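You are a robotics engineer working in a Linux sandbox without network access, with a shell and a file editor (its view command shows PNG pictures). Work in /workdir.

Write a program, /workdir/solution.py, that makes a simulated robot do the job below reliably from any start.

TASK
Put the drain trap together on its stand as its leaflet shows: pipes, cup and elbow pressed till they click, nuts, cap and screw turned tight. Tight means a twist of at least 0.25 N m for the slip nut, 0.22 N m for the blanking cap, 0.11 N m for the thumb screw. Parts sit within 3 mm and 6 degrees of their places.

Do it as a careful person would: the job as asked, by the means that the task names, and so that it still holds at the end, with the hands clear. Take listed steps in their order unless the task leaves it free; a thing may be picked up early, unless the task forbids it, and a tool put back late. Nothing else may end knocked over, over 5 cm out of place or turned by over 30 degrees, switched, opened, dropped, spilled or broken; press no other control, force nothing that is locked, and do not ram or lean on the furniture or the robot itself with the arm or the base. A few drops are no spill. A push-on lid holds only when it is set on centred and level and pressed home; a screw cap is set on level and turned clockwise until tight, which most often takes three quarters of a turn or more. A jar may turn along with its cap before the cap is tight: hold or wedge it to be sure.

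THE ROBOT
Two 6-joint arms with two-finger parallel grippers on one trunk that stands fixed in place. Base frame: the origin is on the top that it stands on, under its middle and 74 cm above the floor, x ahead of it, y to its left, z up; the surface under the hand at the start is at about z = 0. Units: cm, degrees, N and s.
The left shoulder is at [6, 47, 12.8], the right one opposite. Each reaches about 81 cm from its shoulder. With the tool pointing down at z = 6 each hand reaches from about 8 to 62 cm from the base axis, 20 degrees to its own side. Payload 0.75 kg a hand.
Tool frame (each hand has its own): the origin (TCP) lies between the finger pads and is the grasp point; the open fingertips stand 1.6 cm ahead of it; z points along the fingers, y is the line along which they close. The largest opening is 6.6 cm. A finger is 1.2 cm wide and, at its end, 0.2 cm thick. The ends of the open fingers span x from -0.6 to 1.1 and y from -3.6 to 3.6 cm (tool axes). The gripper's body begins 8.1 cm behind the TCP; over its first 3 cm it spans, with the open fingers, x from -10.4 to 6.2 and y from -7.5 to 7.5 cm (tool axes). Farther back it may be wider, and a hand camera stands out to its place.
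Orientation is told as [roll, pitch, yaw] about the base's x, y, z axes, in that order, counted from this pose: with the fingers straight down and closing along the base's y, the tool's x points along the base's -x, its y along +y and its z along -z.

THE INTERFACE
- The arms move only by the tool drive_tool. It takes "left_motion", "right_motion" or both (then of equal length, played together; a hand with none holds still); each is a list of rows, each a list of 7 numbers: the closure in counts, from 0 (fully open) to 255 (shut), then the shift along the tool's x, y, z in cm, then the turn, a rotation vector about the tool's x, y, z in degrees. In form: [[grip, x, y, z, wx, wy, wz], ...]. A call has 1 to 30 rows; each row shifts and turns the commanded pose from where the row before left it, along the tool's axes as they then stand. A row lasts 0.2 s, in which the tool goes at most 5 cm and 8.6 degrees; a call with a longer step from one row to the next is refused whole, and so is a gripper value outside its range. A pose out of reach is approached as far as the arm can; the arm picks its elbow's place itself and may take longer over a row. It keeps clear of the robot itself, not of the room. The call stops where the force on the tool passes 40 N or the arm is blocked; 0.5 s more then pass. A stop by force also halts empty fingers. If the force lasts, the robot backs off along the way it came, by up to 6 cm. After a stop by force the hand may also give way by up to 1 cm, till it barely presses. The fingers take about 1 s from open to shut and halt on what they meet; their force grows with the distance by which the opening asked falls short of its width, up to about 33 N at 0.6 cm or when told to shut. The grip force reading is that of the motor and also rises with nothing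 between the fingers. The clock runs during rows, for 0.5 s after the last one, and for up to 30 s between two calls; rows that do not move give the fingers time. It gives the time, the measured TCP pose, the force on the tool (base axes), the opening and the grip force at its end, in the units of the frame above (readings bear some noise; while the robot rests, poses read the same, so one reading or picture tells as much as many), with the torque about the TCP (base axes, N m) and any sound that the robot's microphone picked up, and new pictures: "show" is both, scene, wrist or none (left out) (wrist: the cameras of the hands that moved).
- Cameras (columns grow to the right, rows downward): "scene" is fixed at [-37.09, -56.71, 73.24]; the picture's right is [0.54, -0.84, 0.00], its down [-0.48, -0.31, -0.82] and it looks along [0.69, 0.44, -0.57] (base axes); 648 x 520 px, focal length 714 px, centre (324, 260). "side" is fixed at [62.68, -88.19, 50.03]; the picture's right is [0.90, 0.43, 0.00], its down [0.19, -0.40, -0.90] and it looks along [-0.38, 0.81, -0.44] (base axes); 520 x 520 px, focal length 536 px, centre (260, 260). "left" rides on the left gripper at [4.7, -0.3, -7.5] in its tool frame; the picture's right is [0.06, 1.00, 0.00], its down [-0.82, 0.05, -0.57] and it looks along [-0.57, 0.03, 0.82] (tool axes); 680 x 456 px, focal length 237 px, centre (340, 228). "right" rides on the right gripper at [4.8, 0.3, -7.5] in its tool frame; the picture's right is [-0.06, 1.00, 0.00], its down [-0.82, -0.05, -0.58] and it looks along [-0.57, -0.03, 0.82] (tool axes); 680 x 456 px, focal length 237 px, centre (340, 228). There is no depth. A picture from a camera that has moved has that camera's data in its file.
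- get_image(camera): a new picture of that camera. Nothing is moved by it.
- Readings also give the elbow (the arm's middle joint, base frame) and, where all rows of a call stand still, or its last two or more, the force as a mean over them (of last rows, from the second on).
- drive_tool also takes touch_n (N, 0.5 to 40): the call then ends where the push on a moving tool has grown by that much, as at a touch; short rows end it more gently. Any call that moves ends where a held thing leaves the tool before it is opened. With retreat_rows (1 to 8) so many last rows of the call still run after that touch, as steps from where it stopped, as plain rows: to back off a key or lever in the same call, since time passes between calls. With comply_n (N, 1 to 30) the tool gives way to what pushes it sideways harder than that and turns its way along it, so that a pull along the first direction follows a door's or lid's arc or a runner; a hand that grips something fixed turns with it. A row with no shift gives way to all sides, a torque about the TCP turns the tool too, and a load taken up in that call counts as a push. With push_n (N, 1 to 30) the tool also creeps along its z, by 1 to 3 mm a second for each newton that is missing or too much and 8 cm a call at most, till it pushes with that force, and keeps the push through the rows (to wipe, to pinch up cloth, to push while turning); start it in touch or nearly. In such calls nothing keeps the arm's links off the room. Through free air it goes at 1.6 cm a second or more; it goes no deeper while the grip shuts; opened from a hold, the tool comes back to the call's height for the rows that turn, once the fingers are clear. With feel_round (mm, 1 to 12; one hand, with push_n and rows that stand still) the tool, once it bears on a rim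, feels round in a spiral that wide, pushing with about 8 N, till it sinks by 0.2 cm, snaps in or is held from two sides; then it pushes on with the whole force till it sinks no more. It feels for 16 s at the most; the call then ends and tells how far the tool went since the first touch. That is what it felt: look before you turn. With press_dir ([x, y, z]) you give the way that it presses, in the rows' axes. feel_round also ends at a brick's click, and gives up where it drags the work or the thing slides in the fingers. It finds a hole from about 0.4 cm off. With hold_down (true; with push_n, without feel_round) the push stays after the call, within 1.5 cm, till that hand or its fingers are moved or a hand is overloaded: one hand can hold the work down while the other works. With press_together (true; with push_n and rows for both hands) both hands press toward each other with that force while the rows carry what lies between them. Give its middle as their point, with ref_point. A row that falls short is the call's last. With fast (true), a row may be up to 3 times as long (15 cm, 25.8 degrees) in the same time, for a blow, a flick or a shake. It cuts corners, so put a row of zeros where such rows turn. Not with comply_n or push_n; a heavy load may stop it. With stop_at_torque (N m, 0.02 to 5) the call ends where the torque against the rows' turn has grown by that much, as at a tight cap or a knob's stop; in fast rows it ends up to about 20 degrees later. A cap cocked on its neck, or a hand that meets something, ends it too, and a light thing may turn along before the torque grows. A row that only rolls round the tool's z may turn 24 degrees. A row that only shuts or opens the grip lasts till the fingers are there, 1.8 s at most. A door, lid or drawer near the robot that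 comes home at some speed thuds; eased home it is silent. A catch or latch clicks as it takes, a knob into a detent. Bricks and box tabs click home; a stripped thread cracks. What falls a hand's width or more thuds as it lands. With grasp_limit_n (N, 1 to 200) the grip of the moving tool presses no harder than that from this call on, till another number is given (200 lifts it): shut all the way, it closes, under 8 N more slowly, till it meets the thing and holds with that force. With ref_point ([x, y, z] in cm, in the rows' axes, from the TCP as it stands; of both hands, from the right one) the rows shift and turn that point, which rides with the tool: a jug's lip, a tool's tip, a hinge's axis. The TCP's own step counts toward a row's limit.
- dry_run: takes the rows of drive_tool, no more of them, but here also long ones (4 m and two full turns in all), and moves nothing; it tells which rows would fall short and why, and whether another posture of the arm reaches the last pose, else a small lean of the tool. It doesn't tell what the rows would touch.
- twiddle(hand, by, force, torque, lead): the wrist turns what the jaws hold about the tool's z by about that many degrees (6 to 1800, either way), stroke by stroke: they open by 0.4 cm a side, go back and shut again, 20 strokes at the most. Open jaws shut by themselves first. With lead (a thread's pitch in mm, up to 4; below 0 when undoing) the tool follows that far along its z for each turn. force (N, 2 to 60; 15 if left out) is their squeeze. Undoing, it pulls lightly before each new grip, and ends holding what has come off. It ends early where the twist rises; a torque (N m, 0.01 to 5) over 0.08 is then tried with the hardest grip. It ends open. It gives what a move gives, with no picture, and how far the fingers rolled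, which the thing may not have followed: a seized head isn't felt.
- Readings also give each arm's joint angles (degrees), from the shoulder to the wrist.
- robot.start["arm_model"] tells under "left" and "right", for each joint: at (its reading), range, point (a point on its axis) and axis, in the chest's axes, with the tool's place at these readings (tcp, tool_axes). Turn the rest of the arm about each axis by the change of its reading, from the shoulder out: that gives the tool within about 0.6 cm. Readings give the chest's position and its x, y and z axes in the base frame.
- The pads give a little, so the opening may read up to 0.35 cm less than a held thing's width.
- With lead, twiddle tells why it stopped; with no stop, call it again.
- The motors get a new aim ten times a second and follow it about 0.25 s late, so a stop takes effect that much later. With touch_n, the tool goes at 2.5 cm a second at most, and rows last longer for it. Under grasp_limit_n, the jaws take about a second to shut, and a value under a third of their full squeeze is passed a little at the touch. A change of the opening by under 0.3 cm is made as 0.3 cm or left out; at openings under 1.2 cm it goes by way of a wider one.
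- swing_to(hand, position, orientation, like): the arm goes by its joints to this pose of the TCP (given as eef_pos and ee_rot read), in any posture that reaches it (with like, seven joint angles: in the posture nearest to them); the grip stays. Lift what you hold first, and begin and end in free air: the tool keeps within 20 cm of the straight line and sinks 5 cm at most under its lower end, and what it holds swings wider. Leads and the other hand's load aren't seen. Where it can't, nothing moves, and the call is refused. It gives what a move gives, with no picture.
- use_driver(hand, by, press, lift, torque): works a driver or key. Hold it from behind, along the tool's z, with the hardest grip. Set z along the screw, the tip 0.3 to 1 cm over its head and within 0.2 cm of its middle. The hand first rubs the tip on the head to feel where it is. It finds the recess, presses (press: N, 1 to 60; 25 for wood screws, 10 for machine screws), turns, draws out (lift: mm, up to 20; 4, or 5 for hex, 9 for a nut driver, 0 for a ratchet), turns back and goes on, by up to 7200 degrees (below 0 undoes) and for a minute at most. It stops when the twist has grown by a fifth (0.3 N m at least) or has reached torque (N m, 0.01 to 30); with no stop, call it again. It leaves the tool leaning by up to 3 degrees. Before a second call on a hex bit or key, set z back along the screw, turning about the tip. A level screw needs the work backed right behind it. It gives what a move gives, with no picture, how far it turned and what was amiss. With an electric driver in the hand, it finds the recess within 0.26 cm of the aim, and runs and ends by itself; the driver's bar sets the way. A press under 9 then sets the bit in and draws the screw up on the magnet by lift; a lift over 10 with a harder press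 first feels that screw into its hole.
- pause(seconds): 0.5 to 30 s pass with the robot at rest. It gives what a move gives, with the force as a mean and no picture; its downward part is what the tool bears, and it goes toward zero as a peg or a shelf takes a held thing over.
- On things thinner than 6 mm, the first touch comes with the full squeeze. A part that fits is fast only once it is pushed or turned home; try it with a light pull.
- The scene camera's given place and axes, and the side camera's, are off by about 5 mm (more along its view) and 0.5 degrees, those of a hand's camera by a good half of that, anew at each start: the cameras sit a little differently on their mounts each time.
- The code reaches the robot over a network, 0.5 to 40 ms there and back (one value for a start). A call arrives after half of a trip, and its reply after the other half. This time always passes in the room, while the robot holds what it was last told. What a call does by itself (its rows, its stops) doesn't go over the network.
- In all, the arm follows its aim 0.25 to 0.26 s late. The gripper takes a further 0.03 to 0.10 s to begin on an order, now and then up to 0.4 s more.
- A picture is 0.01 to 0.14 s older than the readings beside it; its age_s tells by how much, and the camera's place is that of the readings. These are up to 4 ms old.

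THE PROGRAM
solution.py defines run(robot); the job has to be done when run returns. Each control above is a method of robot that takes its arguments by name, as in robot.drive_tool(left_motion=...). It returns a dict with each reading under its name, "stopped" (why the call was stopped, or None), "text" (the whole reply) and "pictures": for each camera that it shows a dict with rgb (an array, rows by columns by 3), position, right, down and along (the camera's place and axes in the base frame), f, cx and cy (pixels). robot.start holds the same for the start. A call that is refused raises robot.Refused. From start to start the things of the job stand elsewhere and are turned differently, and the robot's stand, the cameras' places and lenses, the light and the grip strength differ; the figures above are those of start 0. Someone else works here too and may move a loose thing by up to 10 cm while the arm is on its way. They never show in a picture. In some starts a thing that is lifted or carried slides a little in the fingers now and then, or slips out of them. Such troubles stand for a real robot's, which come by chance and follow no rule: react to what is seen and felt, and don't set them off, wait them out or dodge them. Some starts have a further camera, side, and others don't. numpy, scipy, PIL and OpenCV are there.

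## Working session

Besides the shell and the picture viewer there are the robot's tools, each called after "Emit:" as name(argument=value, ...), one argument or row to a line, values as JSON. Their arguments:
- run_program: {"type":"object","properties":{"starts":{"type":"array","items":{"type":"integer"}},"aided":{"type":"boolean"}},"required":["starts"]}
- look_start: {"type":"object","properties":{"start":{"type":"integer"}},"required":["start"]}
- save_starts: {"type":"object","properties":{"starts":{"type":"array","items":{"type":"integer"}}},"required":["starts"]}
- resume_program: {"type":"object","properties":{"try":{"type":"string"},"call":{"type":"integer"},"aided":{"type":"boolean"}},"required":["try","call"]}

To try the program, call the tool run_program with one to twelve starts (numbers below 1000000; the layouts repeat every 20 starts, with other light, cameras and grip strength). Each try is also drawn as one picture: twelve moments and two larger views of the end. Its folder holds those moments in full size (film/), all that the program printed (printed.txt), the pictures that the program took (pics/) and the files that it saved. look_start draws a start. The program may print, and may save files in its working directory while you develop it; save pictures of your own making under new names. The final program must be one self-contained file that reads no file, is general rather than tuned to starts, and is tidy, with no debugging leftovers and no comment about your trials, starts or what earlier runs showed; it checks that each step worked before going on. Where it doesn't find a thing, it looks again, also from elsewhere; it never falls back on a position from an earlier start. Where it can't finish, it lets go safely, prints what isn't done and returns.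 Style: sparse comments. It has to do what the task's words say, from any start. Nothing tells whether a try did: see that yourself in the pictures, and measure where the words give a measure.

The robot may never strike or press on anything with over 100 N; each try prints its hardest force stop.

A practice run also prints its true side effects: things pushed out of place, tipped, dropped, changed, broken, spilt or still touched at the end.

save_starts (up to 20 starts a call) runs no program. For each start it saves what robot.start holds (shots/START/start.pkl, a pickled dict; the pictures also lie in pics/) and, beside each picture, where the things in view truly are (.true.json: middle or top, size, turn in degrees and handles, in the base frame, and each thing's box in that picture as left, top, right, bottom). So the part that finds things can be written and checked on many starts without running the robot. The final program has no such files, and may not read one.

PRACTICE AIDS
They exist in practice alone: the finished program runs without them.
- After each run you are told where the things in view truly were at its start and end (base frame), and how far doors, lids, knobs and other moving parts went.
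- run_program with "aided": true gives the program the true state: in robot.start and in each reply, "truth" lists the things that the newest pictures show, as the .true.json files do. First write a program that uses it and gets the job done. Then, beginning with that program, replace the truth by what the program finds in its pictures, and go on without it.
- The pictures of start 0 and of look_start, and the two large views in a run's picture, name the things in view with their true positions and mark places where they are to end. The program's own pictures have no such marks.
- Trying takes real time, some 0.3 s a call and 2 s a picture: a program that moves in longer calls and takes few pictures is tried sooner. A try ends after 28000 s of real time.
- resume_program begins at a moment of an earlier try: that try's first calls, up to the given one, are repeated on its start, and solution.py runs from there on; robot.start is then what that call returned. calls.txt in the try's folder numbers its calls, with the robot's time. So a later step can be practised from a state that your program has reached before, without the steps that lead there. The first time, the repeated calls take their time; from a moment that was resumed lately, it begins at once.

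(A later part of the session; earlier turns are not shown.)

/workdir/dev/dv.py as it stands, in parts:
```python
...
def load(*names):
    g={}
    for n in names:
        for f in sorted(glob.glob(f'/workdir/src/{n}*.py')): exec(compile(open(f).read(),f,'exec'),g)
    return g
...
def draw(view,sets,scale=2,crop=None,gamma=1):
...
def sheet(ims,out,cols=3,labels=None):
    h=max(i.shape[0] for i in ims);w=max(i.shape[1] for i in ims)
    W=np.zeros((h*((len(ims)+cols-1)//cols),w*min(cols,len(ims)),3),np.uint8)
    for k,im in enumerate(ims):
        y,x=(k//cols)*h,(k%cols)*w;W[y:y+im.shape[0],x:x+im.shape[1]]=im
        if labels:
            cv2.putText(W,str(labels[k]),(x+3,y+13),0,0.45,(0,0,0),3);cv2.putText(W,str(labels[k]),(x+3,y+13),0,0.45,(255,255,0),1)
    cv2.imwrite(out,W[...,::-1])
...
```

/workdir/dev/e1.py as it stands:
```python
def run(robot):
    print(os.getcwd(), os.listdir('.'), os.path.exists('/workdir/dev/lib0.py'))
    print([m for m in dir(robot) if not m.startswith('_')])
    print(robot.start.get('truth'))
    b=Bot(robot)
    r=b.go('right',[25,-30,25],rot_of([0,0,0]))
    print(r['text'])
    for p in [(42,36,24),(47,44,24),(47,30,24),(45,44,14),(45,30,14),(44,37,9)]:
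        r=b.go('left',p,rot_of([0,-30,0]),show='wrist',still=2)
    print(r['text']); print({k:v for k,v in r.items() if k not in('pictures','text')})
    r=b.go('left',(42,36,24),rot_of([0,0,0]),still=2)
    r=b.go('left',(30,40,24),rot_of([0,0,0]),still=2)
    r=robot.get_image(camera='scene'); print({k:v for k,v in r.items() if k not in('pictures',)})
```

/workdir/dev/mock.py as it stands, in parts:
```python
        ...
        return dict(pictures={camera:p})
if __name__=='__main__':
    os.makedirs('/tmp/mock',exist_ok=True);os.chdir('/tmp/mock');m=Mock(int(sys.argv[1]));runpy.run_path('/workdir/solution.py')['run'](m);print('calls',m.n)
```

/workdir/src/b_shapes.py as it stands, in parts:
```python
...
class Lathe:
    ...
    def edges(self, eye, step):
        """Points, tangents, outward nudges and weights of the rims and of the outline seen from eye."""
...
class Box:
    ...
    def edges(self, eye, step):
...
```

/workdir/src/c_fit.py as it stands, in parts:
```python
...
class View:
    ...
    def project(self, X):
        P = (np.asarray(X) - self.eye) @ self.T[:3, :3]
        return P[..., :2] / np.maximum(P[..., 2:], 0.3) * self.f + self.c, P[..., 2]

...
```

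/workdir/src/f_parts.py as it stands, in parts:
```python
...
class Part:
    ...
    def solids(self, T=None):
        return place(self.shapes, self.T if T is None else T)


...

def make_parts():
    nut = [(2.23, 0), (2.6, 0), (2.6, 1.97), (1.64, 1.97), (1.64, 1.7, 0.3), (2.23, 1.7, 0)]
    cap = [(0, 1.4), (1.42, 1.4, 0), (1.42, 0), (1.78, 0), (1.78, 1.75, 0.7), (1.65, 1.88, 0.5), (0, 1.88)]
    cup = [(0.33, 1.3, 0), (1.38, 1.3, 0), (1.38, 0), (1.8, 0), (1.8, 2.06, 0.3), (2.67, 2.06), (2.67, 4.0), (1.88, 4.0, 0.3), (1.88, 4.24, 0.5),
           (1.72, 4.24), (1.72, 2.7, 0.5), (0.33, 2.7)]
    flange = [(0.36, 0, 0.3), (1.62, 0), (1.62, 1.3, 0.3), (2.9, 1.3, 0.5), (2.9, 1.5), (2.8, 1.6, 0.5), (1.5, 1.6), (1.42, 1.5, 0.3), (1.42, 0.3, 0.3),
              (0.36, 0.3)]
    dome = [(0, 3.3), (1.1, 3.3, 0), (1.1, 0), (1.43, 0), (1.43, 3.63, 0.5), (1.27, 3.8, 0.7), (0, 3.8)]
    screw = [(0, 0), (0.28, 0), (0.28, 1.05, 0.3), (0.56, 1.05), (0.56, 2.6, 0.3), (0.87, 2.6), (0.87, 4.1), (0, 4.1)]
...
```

```bash
cd /workdir; cat src/i_find.py src/j_plan.py src/k_handle.py
```

```text
# ---------------------------------------------------------------- finding loose parts

def postures(part):
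    """The ways in which a part may be turned where it lies."""
    tilts = {"long pipe": (0, 78, 90, 102, 180), "short pipe": (0, 75, 90, 105, 180), "thumb screw": (72, 90, 108, 180),
             "waste cup": (0, 16, 32, 52, 70, 88, 106, 124, 164, 180), "outlet elbow": (74, 90, 106),
             "strainer dome": (0, 16, 74, 90, 106, 180)}.get(part.name, (0, 15, 30) if part.half < 0.4 else (0, 16, 32, 48, 90, 164, 180))
    rolls = [(tilt, roll) for tilt in tilts for roll in ((-90, 90) if len(part.spins) == 1 else (0,))]
    if len(part.spins) == 1:
        rolls += [(90, roll) for roll in (-110, -70, 70, 110, 180)] + [(0.1, 0), (50, 0)]
    found = []
    for tilt, roll in rolls:
        count = 24 if len(part.spins) == 1 else max(1, round(24 * math.sin(tilt * DEG)))
        found += list(turns(2, np.arange(count) * 2 * math.pi / count) @ turns(1, tilt * DEG) @ turns(2, roll * DEG))
    return found


def resting(part, R, xy):
    """The height of a part's middle when it rests, turned by R, at each place xy."""
    skin = part.skin @ R.T
    skin = skin[skin[:, 2] < skin[:, 2].min() + 2.2]
    return (ground(np.asarray(xy)[..., None, :] + skin[:, :2]) - skin[:, 2]).max(-1)


def dropped(part, T):
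    return pose((T[0, 3], T[1, 3], resting(part, T[:3, :3], T[:2, 3])), T[:3, :3])


def upright_spin(part, T):
    """The same pose, spun about the part's axis so that its y is level."""
    if len(part.spins) == 1 or abs(T[2, 2]) > 0.9995:
        return T
    return T @ pose(R=turns(2, math.atan2(T[2, 1], T[2, 0])))


def locate(part, views, xy, blockers):
    """The best pose of a part that lies near xy."""
    grid = np.stack(np.meshgrid(*[np.arange(-4, 5) * 0.3] * 2), -1).reshape(-1, 2) + xy
    ranked = []
    for R in postures(part):
        places = np.c_[grid, resting(part, R, grid)]
        T, value, total = pose(places[len(places) // 2], R), 0, 1e-6
        for view in views[:2]:
            X, tangent, w = view.edges(part.solids(T), (), 5.0)
            if len(X):
                uv, n, G = view.lines(X, tangent, T[:3, 3])
                way = np.rint(np.arctan2(n[:, 1], n[:, 0]) * 8 / math.pi).astype(int) % 8
                ij = ((uv[:, :, None] + G[:, :, :3] @ (places - T[:3, 3]).T) / 2 + 0.5).astype(int)
                maps = view.maps()
                value = value + w @ maps[way[:, None], np.clip(ij[:, 1], 0, maps.shape[1] - 1), np.clip(ij[:, 0], 0, maps.shape[2] - 1)]
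                total += w.sum()
        ranked.append((np.max(value) / total, pose(places[np.argmax(value)], R)))
    ranked.sort(key=lambda entry: -entry[0])
    fits = [refine(views, edges_for(part.shapes, blockers), T, spread((0.3, 0.3, 0.15), 7), reach=4) for _, T in ranked[:8]]
    return max(fits, key=lambda fit: fit.score)


# ---------------------------------------------------------------- choosing grips

HAND_OVER = 2.0
SPREAD_OPEN = 1.5


class Grips:
    """The ways to hold one part: tool poses in its frame, and what each costs from there to its seat."""

    def __init__(self, cell, part):
        self.cell, self.part = cell, part
        frames = [(pose((0, 0, height - part.half)), width, depth) for height, width, depth in part.holds]
        if len(part.spins) == 1:
            frames = [(pose((0, 0, z - part.half), turns(2, a * DEG)), 3.56, 0.6) for z, n in ((3.0, 2), (0.8, 8)) for a in np.arange(n) * 360 / n]
            frames += [(part.shapes[1].at @ pose((0, 0, 2.6), turns(2, a * DEG)), 2.5, 0.7) for a in range(0, 360, 45)]
        tilts = np.r_[-7, 7, np.arange(-165, 181, 15)] * DEG
        G = np.array([F @ pose(R=DOWN @ turns(1, tilt)) @ pose((-part.offset, 0, -depth)) for F, _, depth in frames for tilt in tilts])
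        width = np.repeat([w for _, w, _ in frames], len(tilts))
        balls = np.array([apply(T, hand_balls(w + 0.5)[0]) for T, w in zip(G, width)])
        fits = clearance(part.solids(np.eye(4)), balls, hand_balls(0)[1]) > -0.02
        self.G, self.width = G[fits], width[fits]
        self.spun = np.array([pose(R=turns(2, a)) for a in part.spins])
        self.meetings = {}
        self.outlook = self.seating = {arm: self.seat_costs(arm, self.G, self.width).min(1) for arm in cell.arms}
        for _ in range(2):
            self.outlook = {arm: np.minimum(self.outlook[arm], self.via(self.outlook[cell.other(arm)])) for arm in cell.arms}

    def rate(self, arm, tools, width, solids, worth=None):
        """What tool poses cost for nearness to the joints' limits and to obstacles."""
        joints = arm.inverse(tools)
        room = np.minimum(arm.room(joints), joints[:, 4] - 0.25)
        cost = np.full(len(tools), np.inf)
        use = (room > 0) & (True if worth is None else worth)
        for w in np.unique(width[use]):
            k = np.flatnonzero(use & (width == w))
            free = self.cell.free(arm, joints[k], solids, min(w, OPEN), False)
            cost[k] = np.where(free > 0, 0.6 * np.exp(-free / 0.25) + 0.8 * np.exp(-room[k] / (8 * DEG)), np.inf)
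        return cost

    def seat_costs(self, arm, G, width):
        """For each grip and spin, the cost of taking the part down onto its seat."""
        tools = (self.part.seat @ self.spun @ G[:, None]).reshape(-1, 4, 4)
        width, tilt = np.repeat(width, len(self.spun)), np.arccos(np.clip(-tools[:, 2, 2], -1, 1))
        solids = self.cell.obstacles(but=[self.part])
        cost = self.rate(arm, tools, width + 0.8, solids, tilt < self.part.lean)
        tools[:, 2, 3] += self.part.lift
        cost += 0.5 * self.rate(arm, tools, width + 0.8, solids, np.isfinite(cost))
        return (cost + self.part.fussy * tilt / self.part.lean).reshape(len(G), -1)

    def meeting(self, G, width):
        """For a hand that holds the part by G, the cost of the other hand's coming to each grip and spin."""
        solids = hand_solids(G, width) + hand_solids(G, min(width + 1, OPEN))[-2:]
        cost = np.empty((len(self.G), len(self.spun)))
        for w in np.unique(self.width):
            centres, radii = hand_balls(min(w + SPREAD_OPEN, OPEN))
            tools = (self.spun @ self.G[self.width == w][:, None]).reshape(-1, 4, 4)
            free = clearance(solids, spread_over(tools, centres), radii, 1.5).reshape(-1, len(self.spun))
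            cost[self.width == w] = np.where(free > 0.25, HAND_OVER + 1.5 * np.exp(-free / 0.5), np.inf)
        return cost

    def via(self, onward):
        cost = np.full(len(self.G), np.inf)
        for k in np.argsort(onward)[:5]:
            if k not in self.meetings:
                self.meetings[k] = self.meeting(self.G[k], self.width[k]).min(1)
            cost = np.minimum(cost, onward[k] + self.meetings[k])
        return cost

    def pick(self, arms, shun=()):
        """The best arm, grip and opening for taking the part from where it lies."""
        part, best = self.part, (np.inf,)
        grips = (self.spun @ self.G[:, None]).reshape(-1, 4, 4)
        tools, width = part.T @ grips, np.repeat(self.width, len(self.spun))
        lean, slant = np.arccos(np.clip(-tools[:, 2, 2], -1, 1)), np.abs(tools[:, 2, 1])
        solids = self.cell.obstacles(but=[part])
        for arm in arms:
            onward = np.minimum(np.repeat(self.outlook[arm], len(self.spun)), 20)
            for spare, penalty in ((SPREAD_OPEN, 0), (0.8, 0.8)):
                cost = self.rate(arm, tools, width + spare, solids, (lean < 62 * DEG) & (slant < 0.62))
                cost += 0.5 * self.rate(arm, tools @ pose((0, 0, -5)), width + spare, solids, np.isfinite(cost))
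                cost += onward + penalty + 0.7 * lean ** 2 + 1.5 * slant
                for hand, T in shun:
                    cost += 2.0 * (hand is arm) * np.exp(-np.linalg.norm(tools[:, :3, :3] - T[:3, :3], axis=(1, 2)) ** 2 / 0.3)
                k = int(np.argmin(cost))
                if cost[k] < best[0]:
                    best = cost[k], arm, grips[k], width[k], min(width[k] + spare, OPEN)
        if not np.isfinite(best[0]):
            raise Trouble("no grip reaches the " + part.name)
        return best[1:]

    def exchange(self, giver):
        """Where the giver is to hold the part, and the grip by which the other hand takes it."""
        cell, taker, held = self.cell, self.cell.other(giver), inv(self.part.in_hand)
        cost = self.meeting(held, giver.gap + 0.15) + np.minimum(self.outlook[taker], 20)[:, None]
        count = 1500
        places = np.tile(np.eye(4), (count, 1, 1))
        places[:, :3, :3] = turns(2, cell.rng.uniform(-4, 4, count)) @ turns(1, np.arccos(cell.rng.uniform(0, 1, count))) @ turns(2, cell.rng.uniform(-4, 4, count)) @ DOWN
        middle = (giver.state[7] + taker.state[7]) / 2
        places[:, :3, 3] = cell.rng.uniform((-15, middle - 12, 7), (12, middle + 12, 18), (count, 3))
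        solids, best = cell.obstacles(but=[self.part]), (np.inf,)
        giving = self.rate(giver, places, np.full(count, giver.gap), solids) + 0.12 * places[:, 2, 3]
        giving += 0.5 * self.rate(giver, places @ pose((0, 0, -6)), np.full(count, giver.gap + 1), solids, np.isfinite(giving))
        giving[clearance(solids, spread_over(places @ self.part.in_hand, self.part.skin[::3]), far=3) < 2.5] = np.inf
        for k in np.argsort(cost, axis=None)[:16]:
            i, j = np.unravel_index(k, cost.shape)
            if cost[i, j] + giving.min() >= best[0]:
                break
            G, width = self.spun[j] @ self.G[i], np.full(count, self.width[i] + SPREAD_OPEN)
            tools = places @ self.part.in_hand @ G
            total = cost[i, j] + giving + self.rate(taker, tools, width, solids, np.isfinite(giving))
            total += 0.5 * self.rate(taker, tools @ pose((0, 0, -6)), width, solids, np.isfinite(total))
            for n in np.argsort(total)[:4]:
                if total[n] < best[0] and cell.free(taker, taker.inverse(tools[n][None] @ pose((0, 0, -6))), cell.arm_solids(giver, giver.inverse(places[n])))[0] > 1:
                    best = total[n], places[n], G, self.width[i]
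        if not np.isfinite(best[0]):
            raise Trouble("the %s cannot be passed to the other hand" % self.part.name)
        return best[1:]


# ---------------------------------------------------------------- taking, passing and carrying parts

def note(*words):
    pass


class Handler(Cell):
    def watch(self, arm, part, doubt):
        """Looks at a part that is not in this hand, and corrects its pose."""
        view, giver = self.look(arm), self.other(arm)
        blockers = SCREENS + LANDMARKS + self.part_solids([part]) + hand_solids(giver.tool, giver.gap)
        fit = search([view], edges_for(part.shapes, blockers), part.T, doubt, 1200, 3)
        note("watch", arm.name, part.name, view, fit, untwist(fit.T @ inv(part.T), part.T[:3, 3]))
        return fit

    def grab(self, arm, part, G, width, opening):
        """Comes to the part along the fingers, watching it, and closes on it."""
        passed = self.other(arm).held is part
        arm.grip = counts(opening)
        self.travel(arm, part.T @ G @ pose((0, 0, -5.5)))
        for back, doubt in ((2.4, spread(0.4, 5) if passed else spread((0.5, 0.5, 0.12), 5)), (0, spread(0.15, 2))):
            fit = self.watch(arm, part, doubt)
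            if fit.score < 0.2:
                raise Trouble("the %s is not where it was" % part.name)
            part.T = fit.T
            arm.glide(part.T @ G @ pose((0, 0, -back)), 1.0, rest=1)
        off = arm.settle(part.T @ G, 0.13, tries=3)
        T = inv(arm.tool) @ part.T
        reply = arm.fingers(0, part.squeeze)
        note("grab", off, arm.gap, width, reply)
        if abs(arm.gap - width + 0.1) > 0.6:
            raise Trouble("the fingers missed the " + part.name)
        T[:3, :3] = align(T[:3, 2], T[:3, 2] * [1, 0, 1]) @ T[:3, :3] if abs(G[2, 1]) < 0.01 else T[:3, :3]
        T[1, 3] = inv(G)[1, 3]
        arm.held, part.in_hand = part, T

    def check_hold(self, arm, doubt=1.0):
        """Looks at how the part lies in the fingers."""
        part, view = arm.held, self.look(arm)
        tool = arm.tool
        C = spread(np.array([0.2, 0.06, 0.2]) * doubt, np.array([1.5, 4, 1.5]) * doubt, tool[:3, :3])
        fit = search([view], edges_for(part.shapes), tool @ part.in_hand, C, 800, 3)
        note("hold", arm.name, part.name, view, fit, untwist(inv(tool) @ fit.T @ inv(part.in_hand), part.in_hand[:3, 3]))
        if fit.score > 0.25:
            part.in_hand = inv(tool) @ fit.T
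        return fit

    def pick(self, grips):
        part = grips.part
        part.T = upright_spin(part, part.T)
        arm, G, width, opening = grips.pick(self.arms)
        self.park(self.other(arm))
        self.grab(arm, part, G, width, opening)
        arm.glide(arm.within_reach(shifted(arm.tool, 4.5 * EZ)), 1.0, rest=1)
        self.check_hold(arm)
        return arm

    def hand_over(self, grips, giver):
        part, taker = grips.part, self.other(giver)
        T, G, width = grips.exchange(giver)
        self.travel(giver, T)
        self.check_hold(giver)
        part.T = giver.tool @ part.in_hand
        self.grab(taker, part, G, width, min(width + SPREAD_OPEN, OPEN))
        giver.held = None
        self.let_go(giver, 1.2, 7)
        self.check_hold(taker)
        self.park(giver)
        return taker

    def let_go(self, arm, wider, back):
        if arm.held:
            arm.held.T, arm.held = arm.tool @ arm.held.in_hand, None
        arm.fingers(min(arm.gap + wider, OPEN))
        arm.glide(arm.within_reach(arm.tool @ pose((0, 0, -back))), 1.0, rest=1)

    def fetch(self, part):
        """Takes the part up, into a hand that can bring it to its seat. Gives that arm and the part's pose there."""
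        grips = Grips(self, part)
        arm = next((arm for arm in self.arms if arm.held is part), None) or self.pick(grips)
        for _ in range(4):
            held = inv(part.in_hand)
            cost = grips.seat_costs(arm, held[None], np.array([arm.gap + 0.1]))[0]
            if cost.min() < (grips.meeting(held, arm.gap + 0.15).min(1) + grips.outlook[self.other(arm)]).min() + 0.3:
                return arm, part.seat @ grips.spun[np.argmin(cost)]
            arm = self.hand_over(grips, arm)
        raise Trouble("no grip brings the %s to its place" % part.name)

    def aim_over(self, arm, seat):
        """Brings the held part just over its seat."""
        part = arm.held
        self.park(self.other(arm))
        self.travel(arm, arm.within_reach(shifted(seat, (part.lift + 0.8) * EZ) @ inv(part.in_hand)))
        for height in (part.lift - 0.3, part.lift - 0.6):
            self.check_hold(arm, 0.6)
            arm.settle(shifted(seat, height * EZ) @ inv(part.in_hand), 0.07, apply(part.in_hand, (0, 0, -part.half)), (1, 1, 0.3))
```

```bash
cd /workdir; cat dev/harness.py dev/x1.py dev/mk.sh; cat dev/dv.py
```

```text
# ================= development harness
import pickle,json,glob,time,traceback
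np.set_printoptions(precision=2,suppress=True,linewidth=200)
class Spy:
    def __init__(s,robot,n=0):
        s.r,s.n,s.start,s.Refused,s.t,s.truth=robot,n,robot.start,robot.Refused,0,None
    def __getattr__(s,name):
        def call(**k):
            s.n+=1;r=getattr(s.r,name)(**k);s.t=r.get('t',s.t)
            if r.get('truth'): s.truth=r['truth']
            o={a:b for a,b in k.items() if 'motion' not in a}
            extra=[l for l in r.get('text','').split('\n') if not l.startswith(('left_','right_','t:','chest'))]
            if name!='get_image' and (extra or o): LOG.write('   #%d t%.0f %s %s: %s\n'%(s.n,s.t,name,o or '',' | '.join(extra)[:400]));LOG.flush()
            return r
        return call
LOG=open('log.txt','w');VIEWS=open('views.pkl','wb');JOB=[None]
def note(*words):
    out=[];rec={}
    for w in words:
        if isinstance(w,View): rec['view']=w;out.append('sure %.2f'%getattr(w,'sure',0))
        elif isinstance(w,Fit): rec['fit']=w;out.append('score %.2f n%d'%(w.score,w.count))
        elif isinstance(w,dict): out.append('F %s %s'%(w['left_finger_force'],w['right_finger_force']))
        elif isinstance(w,np.ndarray) and w.shape==(6,): out.append('%s %s'%(w[:3].round(2),(w[3:]/DEG).round(1)))
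        elif isinstance(w,(float,np.floating)): out.append('%.2f'%w)
        else: out.append(str(w))
    job=JOB[0];LOG.write('#%d '%job.robot.n+' '.join(out)+'\n');LOG.flush()
    if 'view' in rec:
        v=rec['view'];pickle.dump(dict(n=job.robot.n,words=[w for w in words if isinstance(w,str)],png=cv2.imencode('.png',v.rgb)[1],T=v.T,free=np.packbits(v.free),f=v.f,c=v.c,sure=getattr(v,'sure',0),
            fit=rec['fit'].T if 'fit' in rec else None,score=rec['fit'].score if 'fit' in rec else 0,tools={a.name:(a.tool,a.gap) for a in job.arms},parts=[(p.T,p.done) for p in job.parts]),VIEWS);VIEWS.flush()
def checkpoint(job,tag):
    keep=lambda d:{k:v for k,v in d.items() if k not in('robot','held')}
    st={k:v for k,v in job.robot.start.items() if k!='truth'}
    if not os.path.exists('start.pkl'): pickle.dump(st,open('start.pkl','wb'))
    pickle.dump(dict(n=job.robot.n,arms=[keep(a.__dict__) for a in job.arms],held=[job.parts.index(a.held) if a.held else None for a in job.arms],
        parts=[{k:v for k,v in p.__dict__.items() if k in STATE} for p in job.parts],base=job.fixed[-1][1]@inv(job.fixed[-1][0].at)),open('ck_%s.pkl'%tag,'wb'))
    LOG.write('== checkpoint %s at call %d, t %.0f, cpu %.0f\n'%(tag,job.robot.n,job.robot.t,time.process_time()));LOG.flush()
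STATE=('T','in_hand','done','placed','seat')
def begin(robot,make,resume=None):
    spy=Spy(robot)
    if resume:
        run_,tag=resume;ck=pickle.load(open('/workdir/runs/%s/ck_%s.pkl'%(run_,tag),'rb'));spy.start=pickle.load(open('/workdir/runs/%s/start.pkl'%run_,'rb'))
    job=JOB[0]=make(spy)
    if resume:
        spy.n=ck['n']
        for a,d,h in zip(job.arms,ck['arms'],ck['held']): a.__dict__.update(d);a.held=None if h is None else job.parts[h]
        for p,d in zip(job.parts,ck['parts']): p.__dict__.update({k:v for k,v in d.items() if k!='seat' or d['done']})
        feet=[rod(a.shoulder*[1,1,0],a.shoulder*[1,1,.2],11) for a in job.arms]
        job.fixed=job.fixed+place([rod((0,0,0),(0,0,9),6),rod((0,0,6),(-22,0,60),4)]+feet,ck['base'])
    return job
def truth_of(s):
    out=[]
    for f in glob.glob(f'/workdir/shots/{s%20}/pics/*.true.json'):
        j=json.load(open(f))
        for t in (j if isinstance(j,list) else j['things']):
            if not any(o['name']==t['name'] and o['centre']==t['centre'] for o in out): out.append(t)
    by={t['name']:np.array(t['centre']) for t in out}
    c=(by['waste gasket']-[-3.5,20,0] if 'waste gasket' in by else by['trap stand'])*[1,1,0]
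    return [dict(t,centre=np.array(t['centre'])-c) for t in out],c
START=int(os.getcwd().split('start')[-1].split('_')[0]) if 'start' in os.getcwd() else int(os.environ.get('START',7))
def tell(job,part,tag=''):
    c=truth_of(START)[1]
    ts=[t for t in job.robot.truth or [] if t['name']==part.name]
    if ts:
        ref=next((a.tool@part.in_hand for a in job.arms if a.held is part),part.T)[:3,3];t=min(ts,key=lambda t:norm(t['centre']-c-ref))
        note('TRUE',tag,part.name,t['centre']-c,'tilt',t['tilt'],'yaw',t['yaw'],'believed',ref,'seat',part.seat[:3,3])
def survey(job):
    views=[]
    for arm in job.arms:
        job.park(job.other(arm));arm.grip=0
        for x,y,pitch in((7,35,12),(8,22,12),(8,8,14),(-6,20,0)):
            T=arm.within_reach(pose((x,arm.state[7]-arm.side*y-arm.side*(0),21),DOWN@turns(1,-pitch*DEG)))
            job.travel(arm,T);v=job.look(arm);note('survey',arm.name,v);views.append(v)
    return views
def aided_find(job,views):
    tr=[dict(t) for t in truth_of(START)[0]];c=truth_of(START)[1]
    for t in tr:
        new=[np.array(u['centre'])-c for u in job.robot.truth or [] if u['name']==t['name'] and norm(np.array(u['centre'])-c-t['centre'])<4]
        if new: t['centre']=new[0]
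    for p in job.parts:
        if p.T is None:
            t=max((t for t in tr if t['name']==p.name),key=lambda t:t['centre'][1]);tr=[x for x in tr if x is not t]
            vs=sorted([v for v in views if v.look_up(v.free,v.project(t['centre'])[0]+np.array([[0,0],[20,0],[-20,0],[0,20],[0,-20]])).all()],key=lambda v:norm(v.eye-t['centre']))[:3]
            f=locate(p,vs,t['centre'][:2],SCREENS+LANDMARKS);p.T=f.T
            note('found',p.name,f,len(vs),f.T[:3,3]-t['centre'],'tilt',angle(f.T[:3,2],EZ)/DEG,t['tilt'])

def foot(arm,seat):
    p=arm.held;T=arm.tool@p.in_hand
    return (apply(T,(0,0,-p.half))-apply(seat,(0,0,-p.half))).round(2),round(angle(T[:3,2],EZ)/DEG,1)
def run(robot):
    job=begin(robot,Handler)
    job.find_stand();aided_find(job,survey(job));checkpoint(job,'found')
    for k in (0,1,2):
        part=job.parts[k];part.squeeze=6 if k==0 else 200
        arm,seat=job.fetch(part);tell(job,part,'held');checkpoint(job,'held%d'%k)
        job.aim_over(arm,seat);note('over',*foot(arm,seat));tell(job,part);checkpoint(job,'over%d'%k)
        for h in ((.4,0) if k==0 else (1.6,.8,0)):
            arm.glide(shifted(seat,h*EZ)@inv(part.in_hand),.5,rest=2);note('down',h,*foot(arm,seat),arm.force)
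        if k:
            d=-arm.tool[2,:3]
            r=arm.send([[arm.grip]+[0]*6]*10,push_n=20,feel_round=3,press_dir=d.tolist());note('pushed',*foot(arm,seat),arm.force)
        job.check_hold(arm);tell(job,part)
        job.let_go(arm,1.2,6);part.done=True
        note('after',job.watch(arm,part,spread(.3,3)).T[:3,3]);tell(job,part);checkpoint(job,'done%d'%k)
#!/bin/bash
cd /workdir; cat src/[a-y]_*.py dev/harness.py dev/$1.py > solution.py; python3 -m pyflakes solution.py 2>/dev/null | grep -i undefined; python3 -c "compile(open('solution.py').read(),'s','exec')"
import pickle,json,glob,sys,time
import numpy as np,cv2
from scipy.spatial.transform import Rotation as Rot
np.set_printoptions(precision=3,suppress=True,linewidth=170)
def load(*names):
    g={}
    for n in names:
        for f in sorted(glob.glob(f'/workdir/src/{n}*.py')): exec(compile(open(f).read(),f,'exec'),g)
    return g
def tool_read(r,h):
    T=np.eye(4);T[:3,:3]=Rot.from_euler('xyz',r[h+'_ee_rot'],degrees=True).as_matrix()@np.diag([-1.,1,-1]);T[:3,3]=r[h+'_eef_pos'];return T
def draw(view,sets,scale=2,crop=None,gamma=1):
    im=view.rgb
    if gamma!=1: im=(255*(im/255.)**gamma).astype(np.uint8)
    x0,y0,x1,y1=crop or (0,0,im.shape[1],im.shape[0])
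    x0,y0,x1,y1=map(int,(x0,y0,x1,y1))
    im=cv2.copyMakeBorder(im,400,400,400,400,cv2.BORDER_CONSTANT)[y0+400:y1+400,x0+400:x1+400]
    im=cv2.resize(im,None,fx=scale,fy=scale,interpolation=cv2.INTER_CUBIC)
    cols=[(0,255,0),(255,0,255),(255,0,0),(0,255,255),(255,255,0)]
    for i,X in enumerate(sets):
        if len(X)==0: continue
        uv=(view.project(X)[0]+0.5-[x0,y0])*scale-0.5
        for u,v in uv:
            if abs(u)<1e4 and abs(v)<1e4: cv2.circle(im,(int(round(u*8)),int(round(v*8))),7,cols[i%5],-1,cv2.LINE_8,3)
    return im
def sheet(ims,out,cols=3,labels=None):
    h=max(i.shape[0] for i in ims);w=max(i.shape[1] for i in ims)
    W=np.zeros((h*((len(ims)+cols-1)//cols),w*min(cols,len(ims)),3),np.uint8)
    for k,im in enumerate(ims):
        y,x=(k//cols)*h,(k%cols)*w;W[y:y+im.shape[0],x:x+im.shape[1]]=im
        if labels:
            cv2.putText(W,str(labels[k]),(x+3,y+13),0,0.45,(0,0,0),3);cv2.putText(W,str(labels[k]),(x+3,y+13),0,0.45,(255,255,0),1)
    cv2.imwrite(out,W[...,::-1])
def mount_of(g,r,h):
    M=g['inv'](tool_read(r,h))@g['View'](r['pictures'][h]).T
    v=g['View'](r['pictures'][h],M);v.gap=r[h+'_finger_gap']
    f=g['search']([v],g['finger_edges'],np.eye(4),g['spread'](0.25,0.25))
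    return g['inv'](f.T)@M
def hough(views,Ts,rs,zs,n=48):
    """mean edge evidence for circles (r,z) about the z axis of Ts"""
    acc=np.zeros((len(zs),len(rs)));cnt=np.zeros_like(acc)
    th=np.arange(n)*2*np.pi/n
    Z,R,TH=np.meshgrid(zs,rs,th,indexing='ij')
    X=np.stack([R*np.cos(TH),R*np.sin(TH),Z],-1).reshape(-1,3);t=np.stack([-np.sin(TH),np.cos(TH),0*Z],-1).reshape(-1,3)
    for v,T in zip(views,Ts):
        Xw=X@T[:3,:3].T+T[:3,3];uv,dep=v.project(Xw);u2=v.project(Xw+1e-3*t@T[:3,:3].T)[0]-uv
        nn=np.c_[-u2[:,1],u2[:,0]]/(np.linalg.norm(u2,axis=1)[:,None]+1e-12)
        def g(o):
            at=(uv+o*nn).astype(np.float32).reshape(len(zs),-1,2)
            J=cv2.remap(v.tensor(),at,None,cv2.INTER_LINEAR).reshape(-1,3)
            a=J[:,0]*nn[:,0]**2+2*J[:,1]*nn[:,0]*nn[:,1]+J[:,2]*nn[:,1]**2
            return a,J
        a,J=g(0);s=np.maximum(3*a-2*(J[:,0]+J[:,2]),0);s=s/(s+25)*np.clip(a/(np.maximum(g(-1)[0],g(1)[0])+1e-3),0,1.3)**2
        ok=(v.look_up(v.free,uv)>0)&(dep>2)
        acc+=(s*ok).reshape(len(zs),len(rs),n).mean(2);cnt+=ok.reshape(len(zs),len(rs),n).mean(2)
    return acc/np.maximum(cnt,1e-6)
def show_map(H,rs,zs,px=100,outline=None):
    im=cv2.applyColorMap((255*np.clip((H-np.percentile(H,30))/(H.max()-np.percentile(H,30)),0,1)).astype(np.uint8),cv2.COLORMAP_INFERNO)[::-1,:,::-1]
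    k=px*(rs[1]-rs[0]);im=cv2.resize(np.ascontiguousarray(im),None,fx=k,fy=k,interpolation=cv2.INTER_LINEAR)
    to=lambda r,z:(int((r-rs[0])*px+k/2),int((zs[-1]-z)*px+k/2))
    for z in np.arange(np.ceil(zs[0]*2)/2,zs[-1],.5): cv2.putText(im,'%.1f'%z,to(rs[0],z-.04),0,.4,(255,255,255));cv2.line(im,to(rs[0]+.3,z),to(rs[0]+.4,z),(255,255,255))
    for r in np.arange(np.ceil(rs[0]*2)/2,rs[-1],.5): cv2.line(im,to(r,zs[0]),to(r,zs[0]+.1),(255,255,255));cv2.putText(im,'%.1f'%r,to(r-.1,zs[0]+.13),0,.4,(255,255,255))
    if outline is not None: cv2.polylines(im,[np.array([to(*p[:2]) for p in outline])],True,(0,255,0),1)
    return im
def hpeaks(H,rs,zs,k=8):
    m=(H==cv2.dilate(H,np.ones((7,5))));i,j=np.nonzero(m);o=np.argsort(-H[i,j])[:k]
    return [(round(float(rs[j[a]]),2),round(float(zs[i[a]]),2),round(float(H[i[a],j[a]]),2)) for a in o]
def total_score(make,P,items,sig=.8):
    sh=make(P);a=b=0
    for v,T,blk in items:
        X,t,w=v.edges([(s,T@s.at) for s in sh],blk,4.)
        if not len(X): continue
        uv,n,_=v.lines(X,t,T[:3,3]);o,s=v.peaks(uv,n,3)
        a+=(s*np.exp(-.5*(o/sig)**2)).max(1)@w-.3*w.sum();b+=w.sum()
    return a,b
def tune(make,P,items,keys,steps=(.08,.04,.02)):
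    for st in steps:
        for k in keys:
            xs=P[k]+st*np.arange(-2,3);ys=[total_score(make,{**P,k:x},items)[0] for x in xs]
            P[k]=round(float(xs[int(np.argmax(ys))]),3)
    a,b=total_score(make,P,items);return a/b+.3
def view_of(G,e):
    v=G['View'](dict(rgb=e['rgb'],f=e['f'],cx=e['c'][0]+.5,cy=e['c'][1]+.5),e['T']);v.free=e['free'];v.e=e;return v
def truth_of(s):
    """true things of a layout in the stand frame"""
    out=[]
    for f in glob.glob(f'/workdir/shots/{s%20}/pics/*.true.json'):
        j=json.load(open(f))
        for t in (j if isinstance(j,list) else j['things']):
            if not any(o['name']==t['name'] and o['centre']==t['centre'] for o in out): out.append(t)
    by={t['name']:np.array(t['centre']) for t in out}
    c=(by['waste gasket']-[-3.5,20,0] if 'waste gasket' in by else by['trap stand'])*[1,1,0]
    return [dict(t,centre=np.array(t['centre'])-c) for t in out],c
def true_pose(G,part,t,az=None):
    """a rough pose from a truth entry; the azimuth of a tilt is unknown"""
    import math
    return G['pose'](t['centre'],G['turns'](2,math.radians(t['yaw'] if az is None else az))@G['turns'](1,math.radians(t['tilt']))@G['turns'](2,math.pi/2*(len(part.spins)==1)))
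```

Emit:
run_program(
  starts=[7],
  aided=true,
)

```text
start 7: the program crashed; ended at 65 s after 46 calls; force stops 0; side effects: none; picture: runs/009_start7/film.png
truly, at the start (base frame, cm): pipe seal middle [28.8, 22.5, 2.1], turned -90.0 degrees; pipe seal middle [28.8, -33.5, 2.1], turned -90.0 degrees; branch washer middle [28.8, -25.5, 2.0], turned -90.0 degrees; waste gasket middle [28.8, 14.5, 2.0], turned -90.0 degrees; waste flange middle [43.3, -4.4, 1.7], turned -171.0 degrees; strainer dome middle [44.8, -18.3, 2.8], turned 19.0 degrees; long pipe middle [53.3, 6.4, 2.4], turned -180.0 degrees; short pipe middle [43.8, 4.1, 2.4], turned 128.0 degrees; slip nut middle [33.2, 31.7, 1.0], turned -68.0 degrees; slip nut middle [42.3, -34.3, 1.9], turned 93.0 degrees; outlet elbow middle [53.8, -34.3, 1.7], turned -81.0 degrees; blanking cap middle [53.2, -25.6, 1.0], turned -178.0 degrees; waste cup middle [48.1, 19.3, 3.0], turned -54.0 degrees; thumb screw middle [53.0, -10.6, 0.9], turned 35.0 degrees; trap stand middle [32.3, -5.5, 5.9], turned -90.0 degrees; trap parts board middle [37.3, -5.5, 1.1], turned -90.0 degrees
truly, at the end (base frame, cm): pipe seal middle [28.8, 22.5, 2.1], turned -90.0 degrees; pipe seal middle [28.8, -33.5, 2.1], turned -90.0 degrees; branch washer middle [32.3, 3.0, 9.6], turned -15.0 degrees; waste gasket middle [28.8, 14.5, 2.0], turned -90.0 degrees; waste flange middle [43.3, -4.4, 1.7], turned -171.0 degrees; strainer dome middle [44.8, -18.3, 2.8], turned 19.0 degrees; long pipe middle [53.3, 6.4, 2.4], turned 179.0 degrees; short pipe middle [43.8, 4.1, 2.4], turned 128.0 degrees; slip nut middle [33.2, 31.7, 1.0], turned -68.0 degrees; slip nut middle [42.3, -34.3, 1.9], turned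 93.0 degrees; outlet elbow middle [53.8, -34.3, 1.7], turned -81.0 degrees; blanking cap middle [53.2, -25.6, 1.0], turned -178.0 degrees; waste cup middle [48.1, 19.3, 3.0], turned -54.0 degrees; thumb screw middle [53.0, -10.6, 0.9], turned 35.0 degrees; filter leaflet middle [66.7, -7.0, 13.3], turned -90.0 degrees; trap parts board middle [37.3, -5.5, 1.1], turned -90.0 degrees
Traceback (most recent call last):
  File "solution.py", line 1347, in run
    arm,seat=job.fetch(part);tell(job,part,'held');checkpoint(job,'held%d'%k)
             ~~~~~~~~~^^^^^^
  File "solution.py", line 1235, in fetch
    arm = next((arm for arm in self.arms if arm.held is part), None) or self.pick(grips)
                                                                        ~~~~~~~~~^^^^^^^
  File "solution.py", line 1208, in pick
    self.grab(arm, part, G, width, opening)
    ~~~~~~~~~^^^^^^^^^^^^^^^^^^^^^^^^^^^^^^
  File "solution.py", line 1179, in grab
    raise Trouble("the %s is not where it was" % part.name)
<run_path>.Trouble: the long pipe is not where it was
```

```bash
cd /workdir; cat runs/009_start7/log.txt | cut -c1-260
```

```text
   #1 t4 drive_tool : right joints allow a turn about the tool's z of: [180.0, -160.0]
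   #2 t5 drive_tool : left joints allow a turn about the tool's z of: [220.0, -120.0]
#3 survey left sure 0.76
   #4 t7 drive_tool : left joints allow a turn about the tool's z of: [210.0, -140.0]
#5 survey left sure 0.67
   #6 t9 drive_tool : left joints allow a turn about the tool's z of: [180.0, -160.0]
#7 survey left sure 0.00
   #8 t12 drive_tool : left joints allow a turn about the tool's z of: [210.0, -130.0]
#9 survey left sure 0.69
   #10 t14 drive_tool : left joints allow a turn about the tool's z of: [160.0, -180.0]
   #11 t17 drive_tool : right joints allow a turn about the tool's z of: [120.0, -220.0]
#12 survey right sure 0.72
   #13 t19 drive_tool : right joints allow a turn about the tool's z of: [130.0, -210.0]
#14 survey right sure 0.79
   #15 t21 drive_tool : right joints allow a turn about the tool's z of: [160.0, -190.0]
#16 survey right sure 0.82
   #17 t24 drive_tool : right joints allow a turn about the tool's z of: [130.0, -220.0]
#18 survey right sure 0.67
#18 found long pipe score 0.00 n0 0 [-1.2 -1.2  1.7] tilt 0.00 93
#18 found short pipe score 0.55 n293 3 [0.03 0.01 0.09] tilt 91.67 90
#18 found blanking cap score 0.53 n91 2 [ 0.1  -0.06 -0.03] tilt 5.63 0
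#18 found slip nut score 0.83 n109 1 [ 0.01  0.01 -0.02] tilt 2.55 0
#18 found slip nut score 0.70 n335 3 [ 0.02 -0.01  0.05] tilt 0.93 0
#18 found waste cup score 0.71 n439 3 [0.08 0.06 0.11] tilt 2.25 0
#18 found outlet elbow score 0.49 n112 2 [-0.12  0.63  0.11] tilt 88.71 90
#18 found waste flange score 0.53 n360 3 [ 0.06  0.08 -0.08] tilt 1.60 0
#18 found thumb screw score 0.31 n78 2 [ 0.06  0.11 -0.03] tilt 92.12 90
#18 found strainer dome score 0.41 n170 3 [0.03 0.03 0.06] tilt 0.71 0
== checkpoint found at call 18, t 24, cpu 3
   #19 t28 drive_tool : right joints allow a turn about the tool's z of: [80.0, -260.0]
#20 watch right branch washer sure 0.81 score 0.68 n83 [-0.03 -0.08  0.02] [ 0.6 -1.4  0. ]
   #21 t30 drive_tool : right joints allow a turn about the tool's z of: [80.0, -260.0]
#22 watch right branch washer sure 0.73 score 0.64 n100 [-0.    0.02  0.02] [-0.1  0.1 -0. ]
   #23 t31 drive_tool : right joints allow a turn about the tool's z of: [80.0, -260.0]
   #24 t34 drive_tool {'grasp_limit_n': 6}: right joints allow a turn about the tool's z of: [80.0, -260.0]
#24 grab 0.06 2.52 2.54 F 0.0 6.7
   #25 t36 drive_tool : right joints allow a turn about the tool's z of: [80.0, -260.0]
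#26 hold right branch washer sure 0.78 score 0.63 n92 [-0.15 -0.   -0.05] [ 0.6  0.4 -0. ]
#26 TRUE held branch washer [ -3.6 -20.1   6.6] tilt 1 yaw -90.00 believed [ -3.53 -20.28   6.46] seat [0.   8.59 9.68]
== checkpoint held0 at call 26, t 36, cpu 3
   #27 t40 drive_tool : right joints allow a turn about the tool's z of: [140.0, -200.0]
#28 hold right branch washer sure 0.63 score 0.58 n91 [0.01 0.   0.01] [ 0.3  0.6 -0. ]
   #29 t41 drive_tool : right joints allow a turn about the tool's z of: [140.0, -200.0]
   #30 t42 drive_tool : right joints allow a turn about the tool's z of: [140.0, -200.0]
   #31 t43 drive_tool : right joints allow a turn about the tool's z of: [140.0, -200.0]
   #32 t44 drive_tool : right joints allow a turn about the tool's z of: [140.0, -200.0]
#33 hold right branch washer sure 0.64 score 0.54 n91 [-0. -0.  0.] [ 0.2  0.2 -0. ]
   #34 t46 drive_tool : right joints allow a turn about the tool's z of: [140.0, -200.0]
   #35 t47 drive_tool : right joints allow a turn about the tool's z of: [140.0, -200.0]
   #36 t48 drive_tool : right joints allow a turn about the tool's z of: [140.0, -200.0]
   #37 t49 drive_tool : right joints allow a turn about the tool's z of: [140.0, -200.0]
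#37 over [0.   0.05 1.05] 0.30
#37 TRUE  branch washer [ 0.   8.5 10.8] tilt 1 yaw -15.00 believed [-0.    8.64 10.73] seat [0.   8.59 9.68]
== checkpoint over0 at call 37, t 49, cpu 3
   #38 t50 drive_tool : right joints allow a turn about the tool's z of: [140.0, -200.0]
#38 down 0.40 [-0.05 -0.03  0.25] 0.00 [ 8.64 16.74  3.05]
   #39 t52 drive_tool : right joints allow a turn about the tool's z of: [140.0, -200.0]
#39 down 0 [-0.05 -0.03  0.26] 0.30 [1.86 3.16 7.56]
#40 hold right branch washer sure 0.63 score 0.48 n92 [ 0.   -0.01  0.02] [ 0.4  0.3 -0. ]
#40 TRUE  branch washer [ 0.   8.4 10. ] tilt 1 yaw -15.00 believed [0.05 8.56 9.89] seat [0.   8.59 9.68]
   #41 t53 drive_tool {'grasp_limit_n': 200}: right joints allow a turn about the tool's z of: [140.0, -200.0]
   #42 t55 drive_tool : right joints allow a turn about the tool's z of: [140.0, -200.0]
#43 watch right branch washer sure 0.61 score 0.56 n79 [-0.11 -0.07 -0.11] [ 0.9 -2.6  0. ]
#43 after [-0.06  8.49  9.78]
#43 TRUE  branch washer [0.  8.5 9.6] tilt 0 yaw -15.00 believed [0.05 8.56 9.89] seat [0.   8.59 9.68]
== checkpoint done0 at call 43, t 55, cpu 4
   #44 t60 drive_tool : right joints allow a turn about the tool's z of: [180.0, -160.0]
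   #45 t65 drive_tool : left joints allow a turn about the tool's z of: [170.0, -180.0]
#46 watch left long pipe sure 0.00 score 0.18 n211 [1.13 0.19 0.  ] [ 2.3  4.3 -0. ]
```

```bash
cd /workdir; cat > dev/sv.py <<'E'
"""sv.py RUN sel [scale] [crop]: show logged views. sel = comma list of call numbers or a word"""
import sys;sys.path.insert(0,'/workdir/dev')
from dv import *
G=load('a','b','c','d','e','f')
def recs(run):
    f=open(glob.glob(f'/workdir/runs/{run}*/views.pkl')[0],'rb');out=[]
    while True:
        try: out.append(pickle.load(f))
        except Exception: return out
def vw(e):
    rgb=cv2.imdecode(e['png'],1)
    v=G['View'](dict(rgb=rgb,f=e['f'],cx=e['c'][0]+.5,cy=e['c'][1]+.5),e['T']);v.free=np.unpackbits(e['free'])[:rgb.shape[0]*rgb.shape[1]].reshape(rgb.shape[:2]).copy();v.e=e;v.sure=e['sure'];return v
if __name__=='__main__':
    run,sel=sys.argv[1:3];scale=float(sys.argv[3]) if len(sys.argv)>3 else .7;half=int(sys.argv[4]) if len(sys.argv)>4 else 0
    over=len(sys.argv)<=5
    R=recs(run);R=[e for e in R if (str(e['n']) in sel.split(',') or any(s in ' '.join(e['words']) for s in sel.split(',') if not s.isdigit()))]
    parts=G['make_parts']();ims=[]
    for e in R:
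        v=vw(e);sets=[];p=next((p for p in parts if p.name in e['words']),None)
        blk=G['SCREENS']
        sets=[v.edges(G['LANDMARKS'],blk,9.)[0]] if over else []
        crop=None
        if p is not None and e['fit'] is not None:
            if over: sets.append(v.edges(p.solids(e['fit']),(),6.)[0])
            if half: u=v.project(e['fit'][:3,3])[0];crop=(u[0]-half,u[1]-half,u[0]+half,u[1]+half)
        elif half: u=v.project(G['INLET']+[0,0,3])[0];crop=(u[0]-half,u[1]-half,u[0]+half,u[1]+half)
        ims.append(draw(v,sets,scale,crop))
    cols=max(1,int(1500//ims[0].shape[1]))
    sheet(ims,'/workdir/v/s.png',cols,['%d %s %.2f %.2f'%(e['n'],' '.join(e['words'])[:22],e['sure'],e['score']) for e in R])
E
python3 dev/sv.py 009 survey,46 0.7
```

```text
(no output)
```

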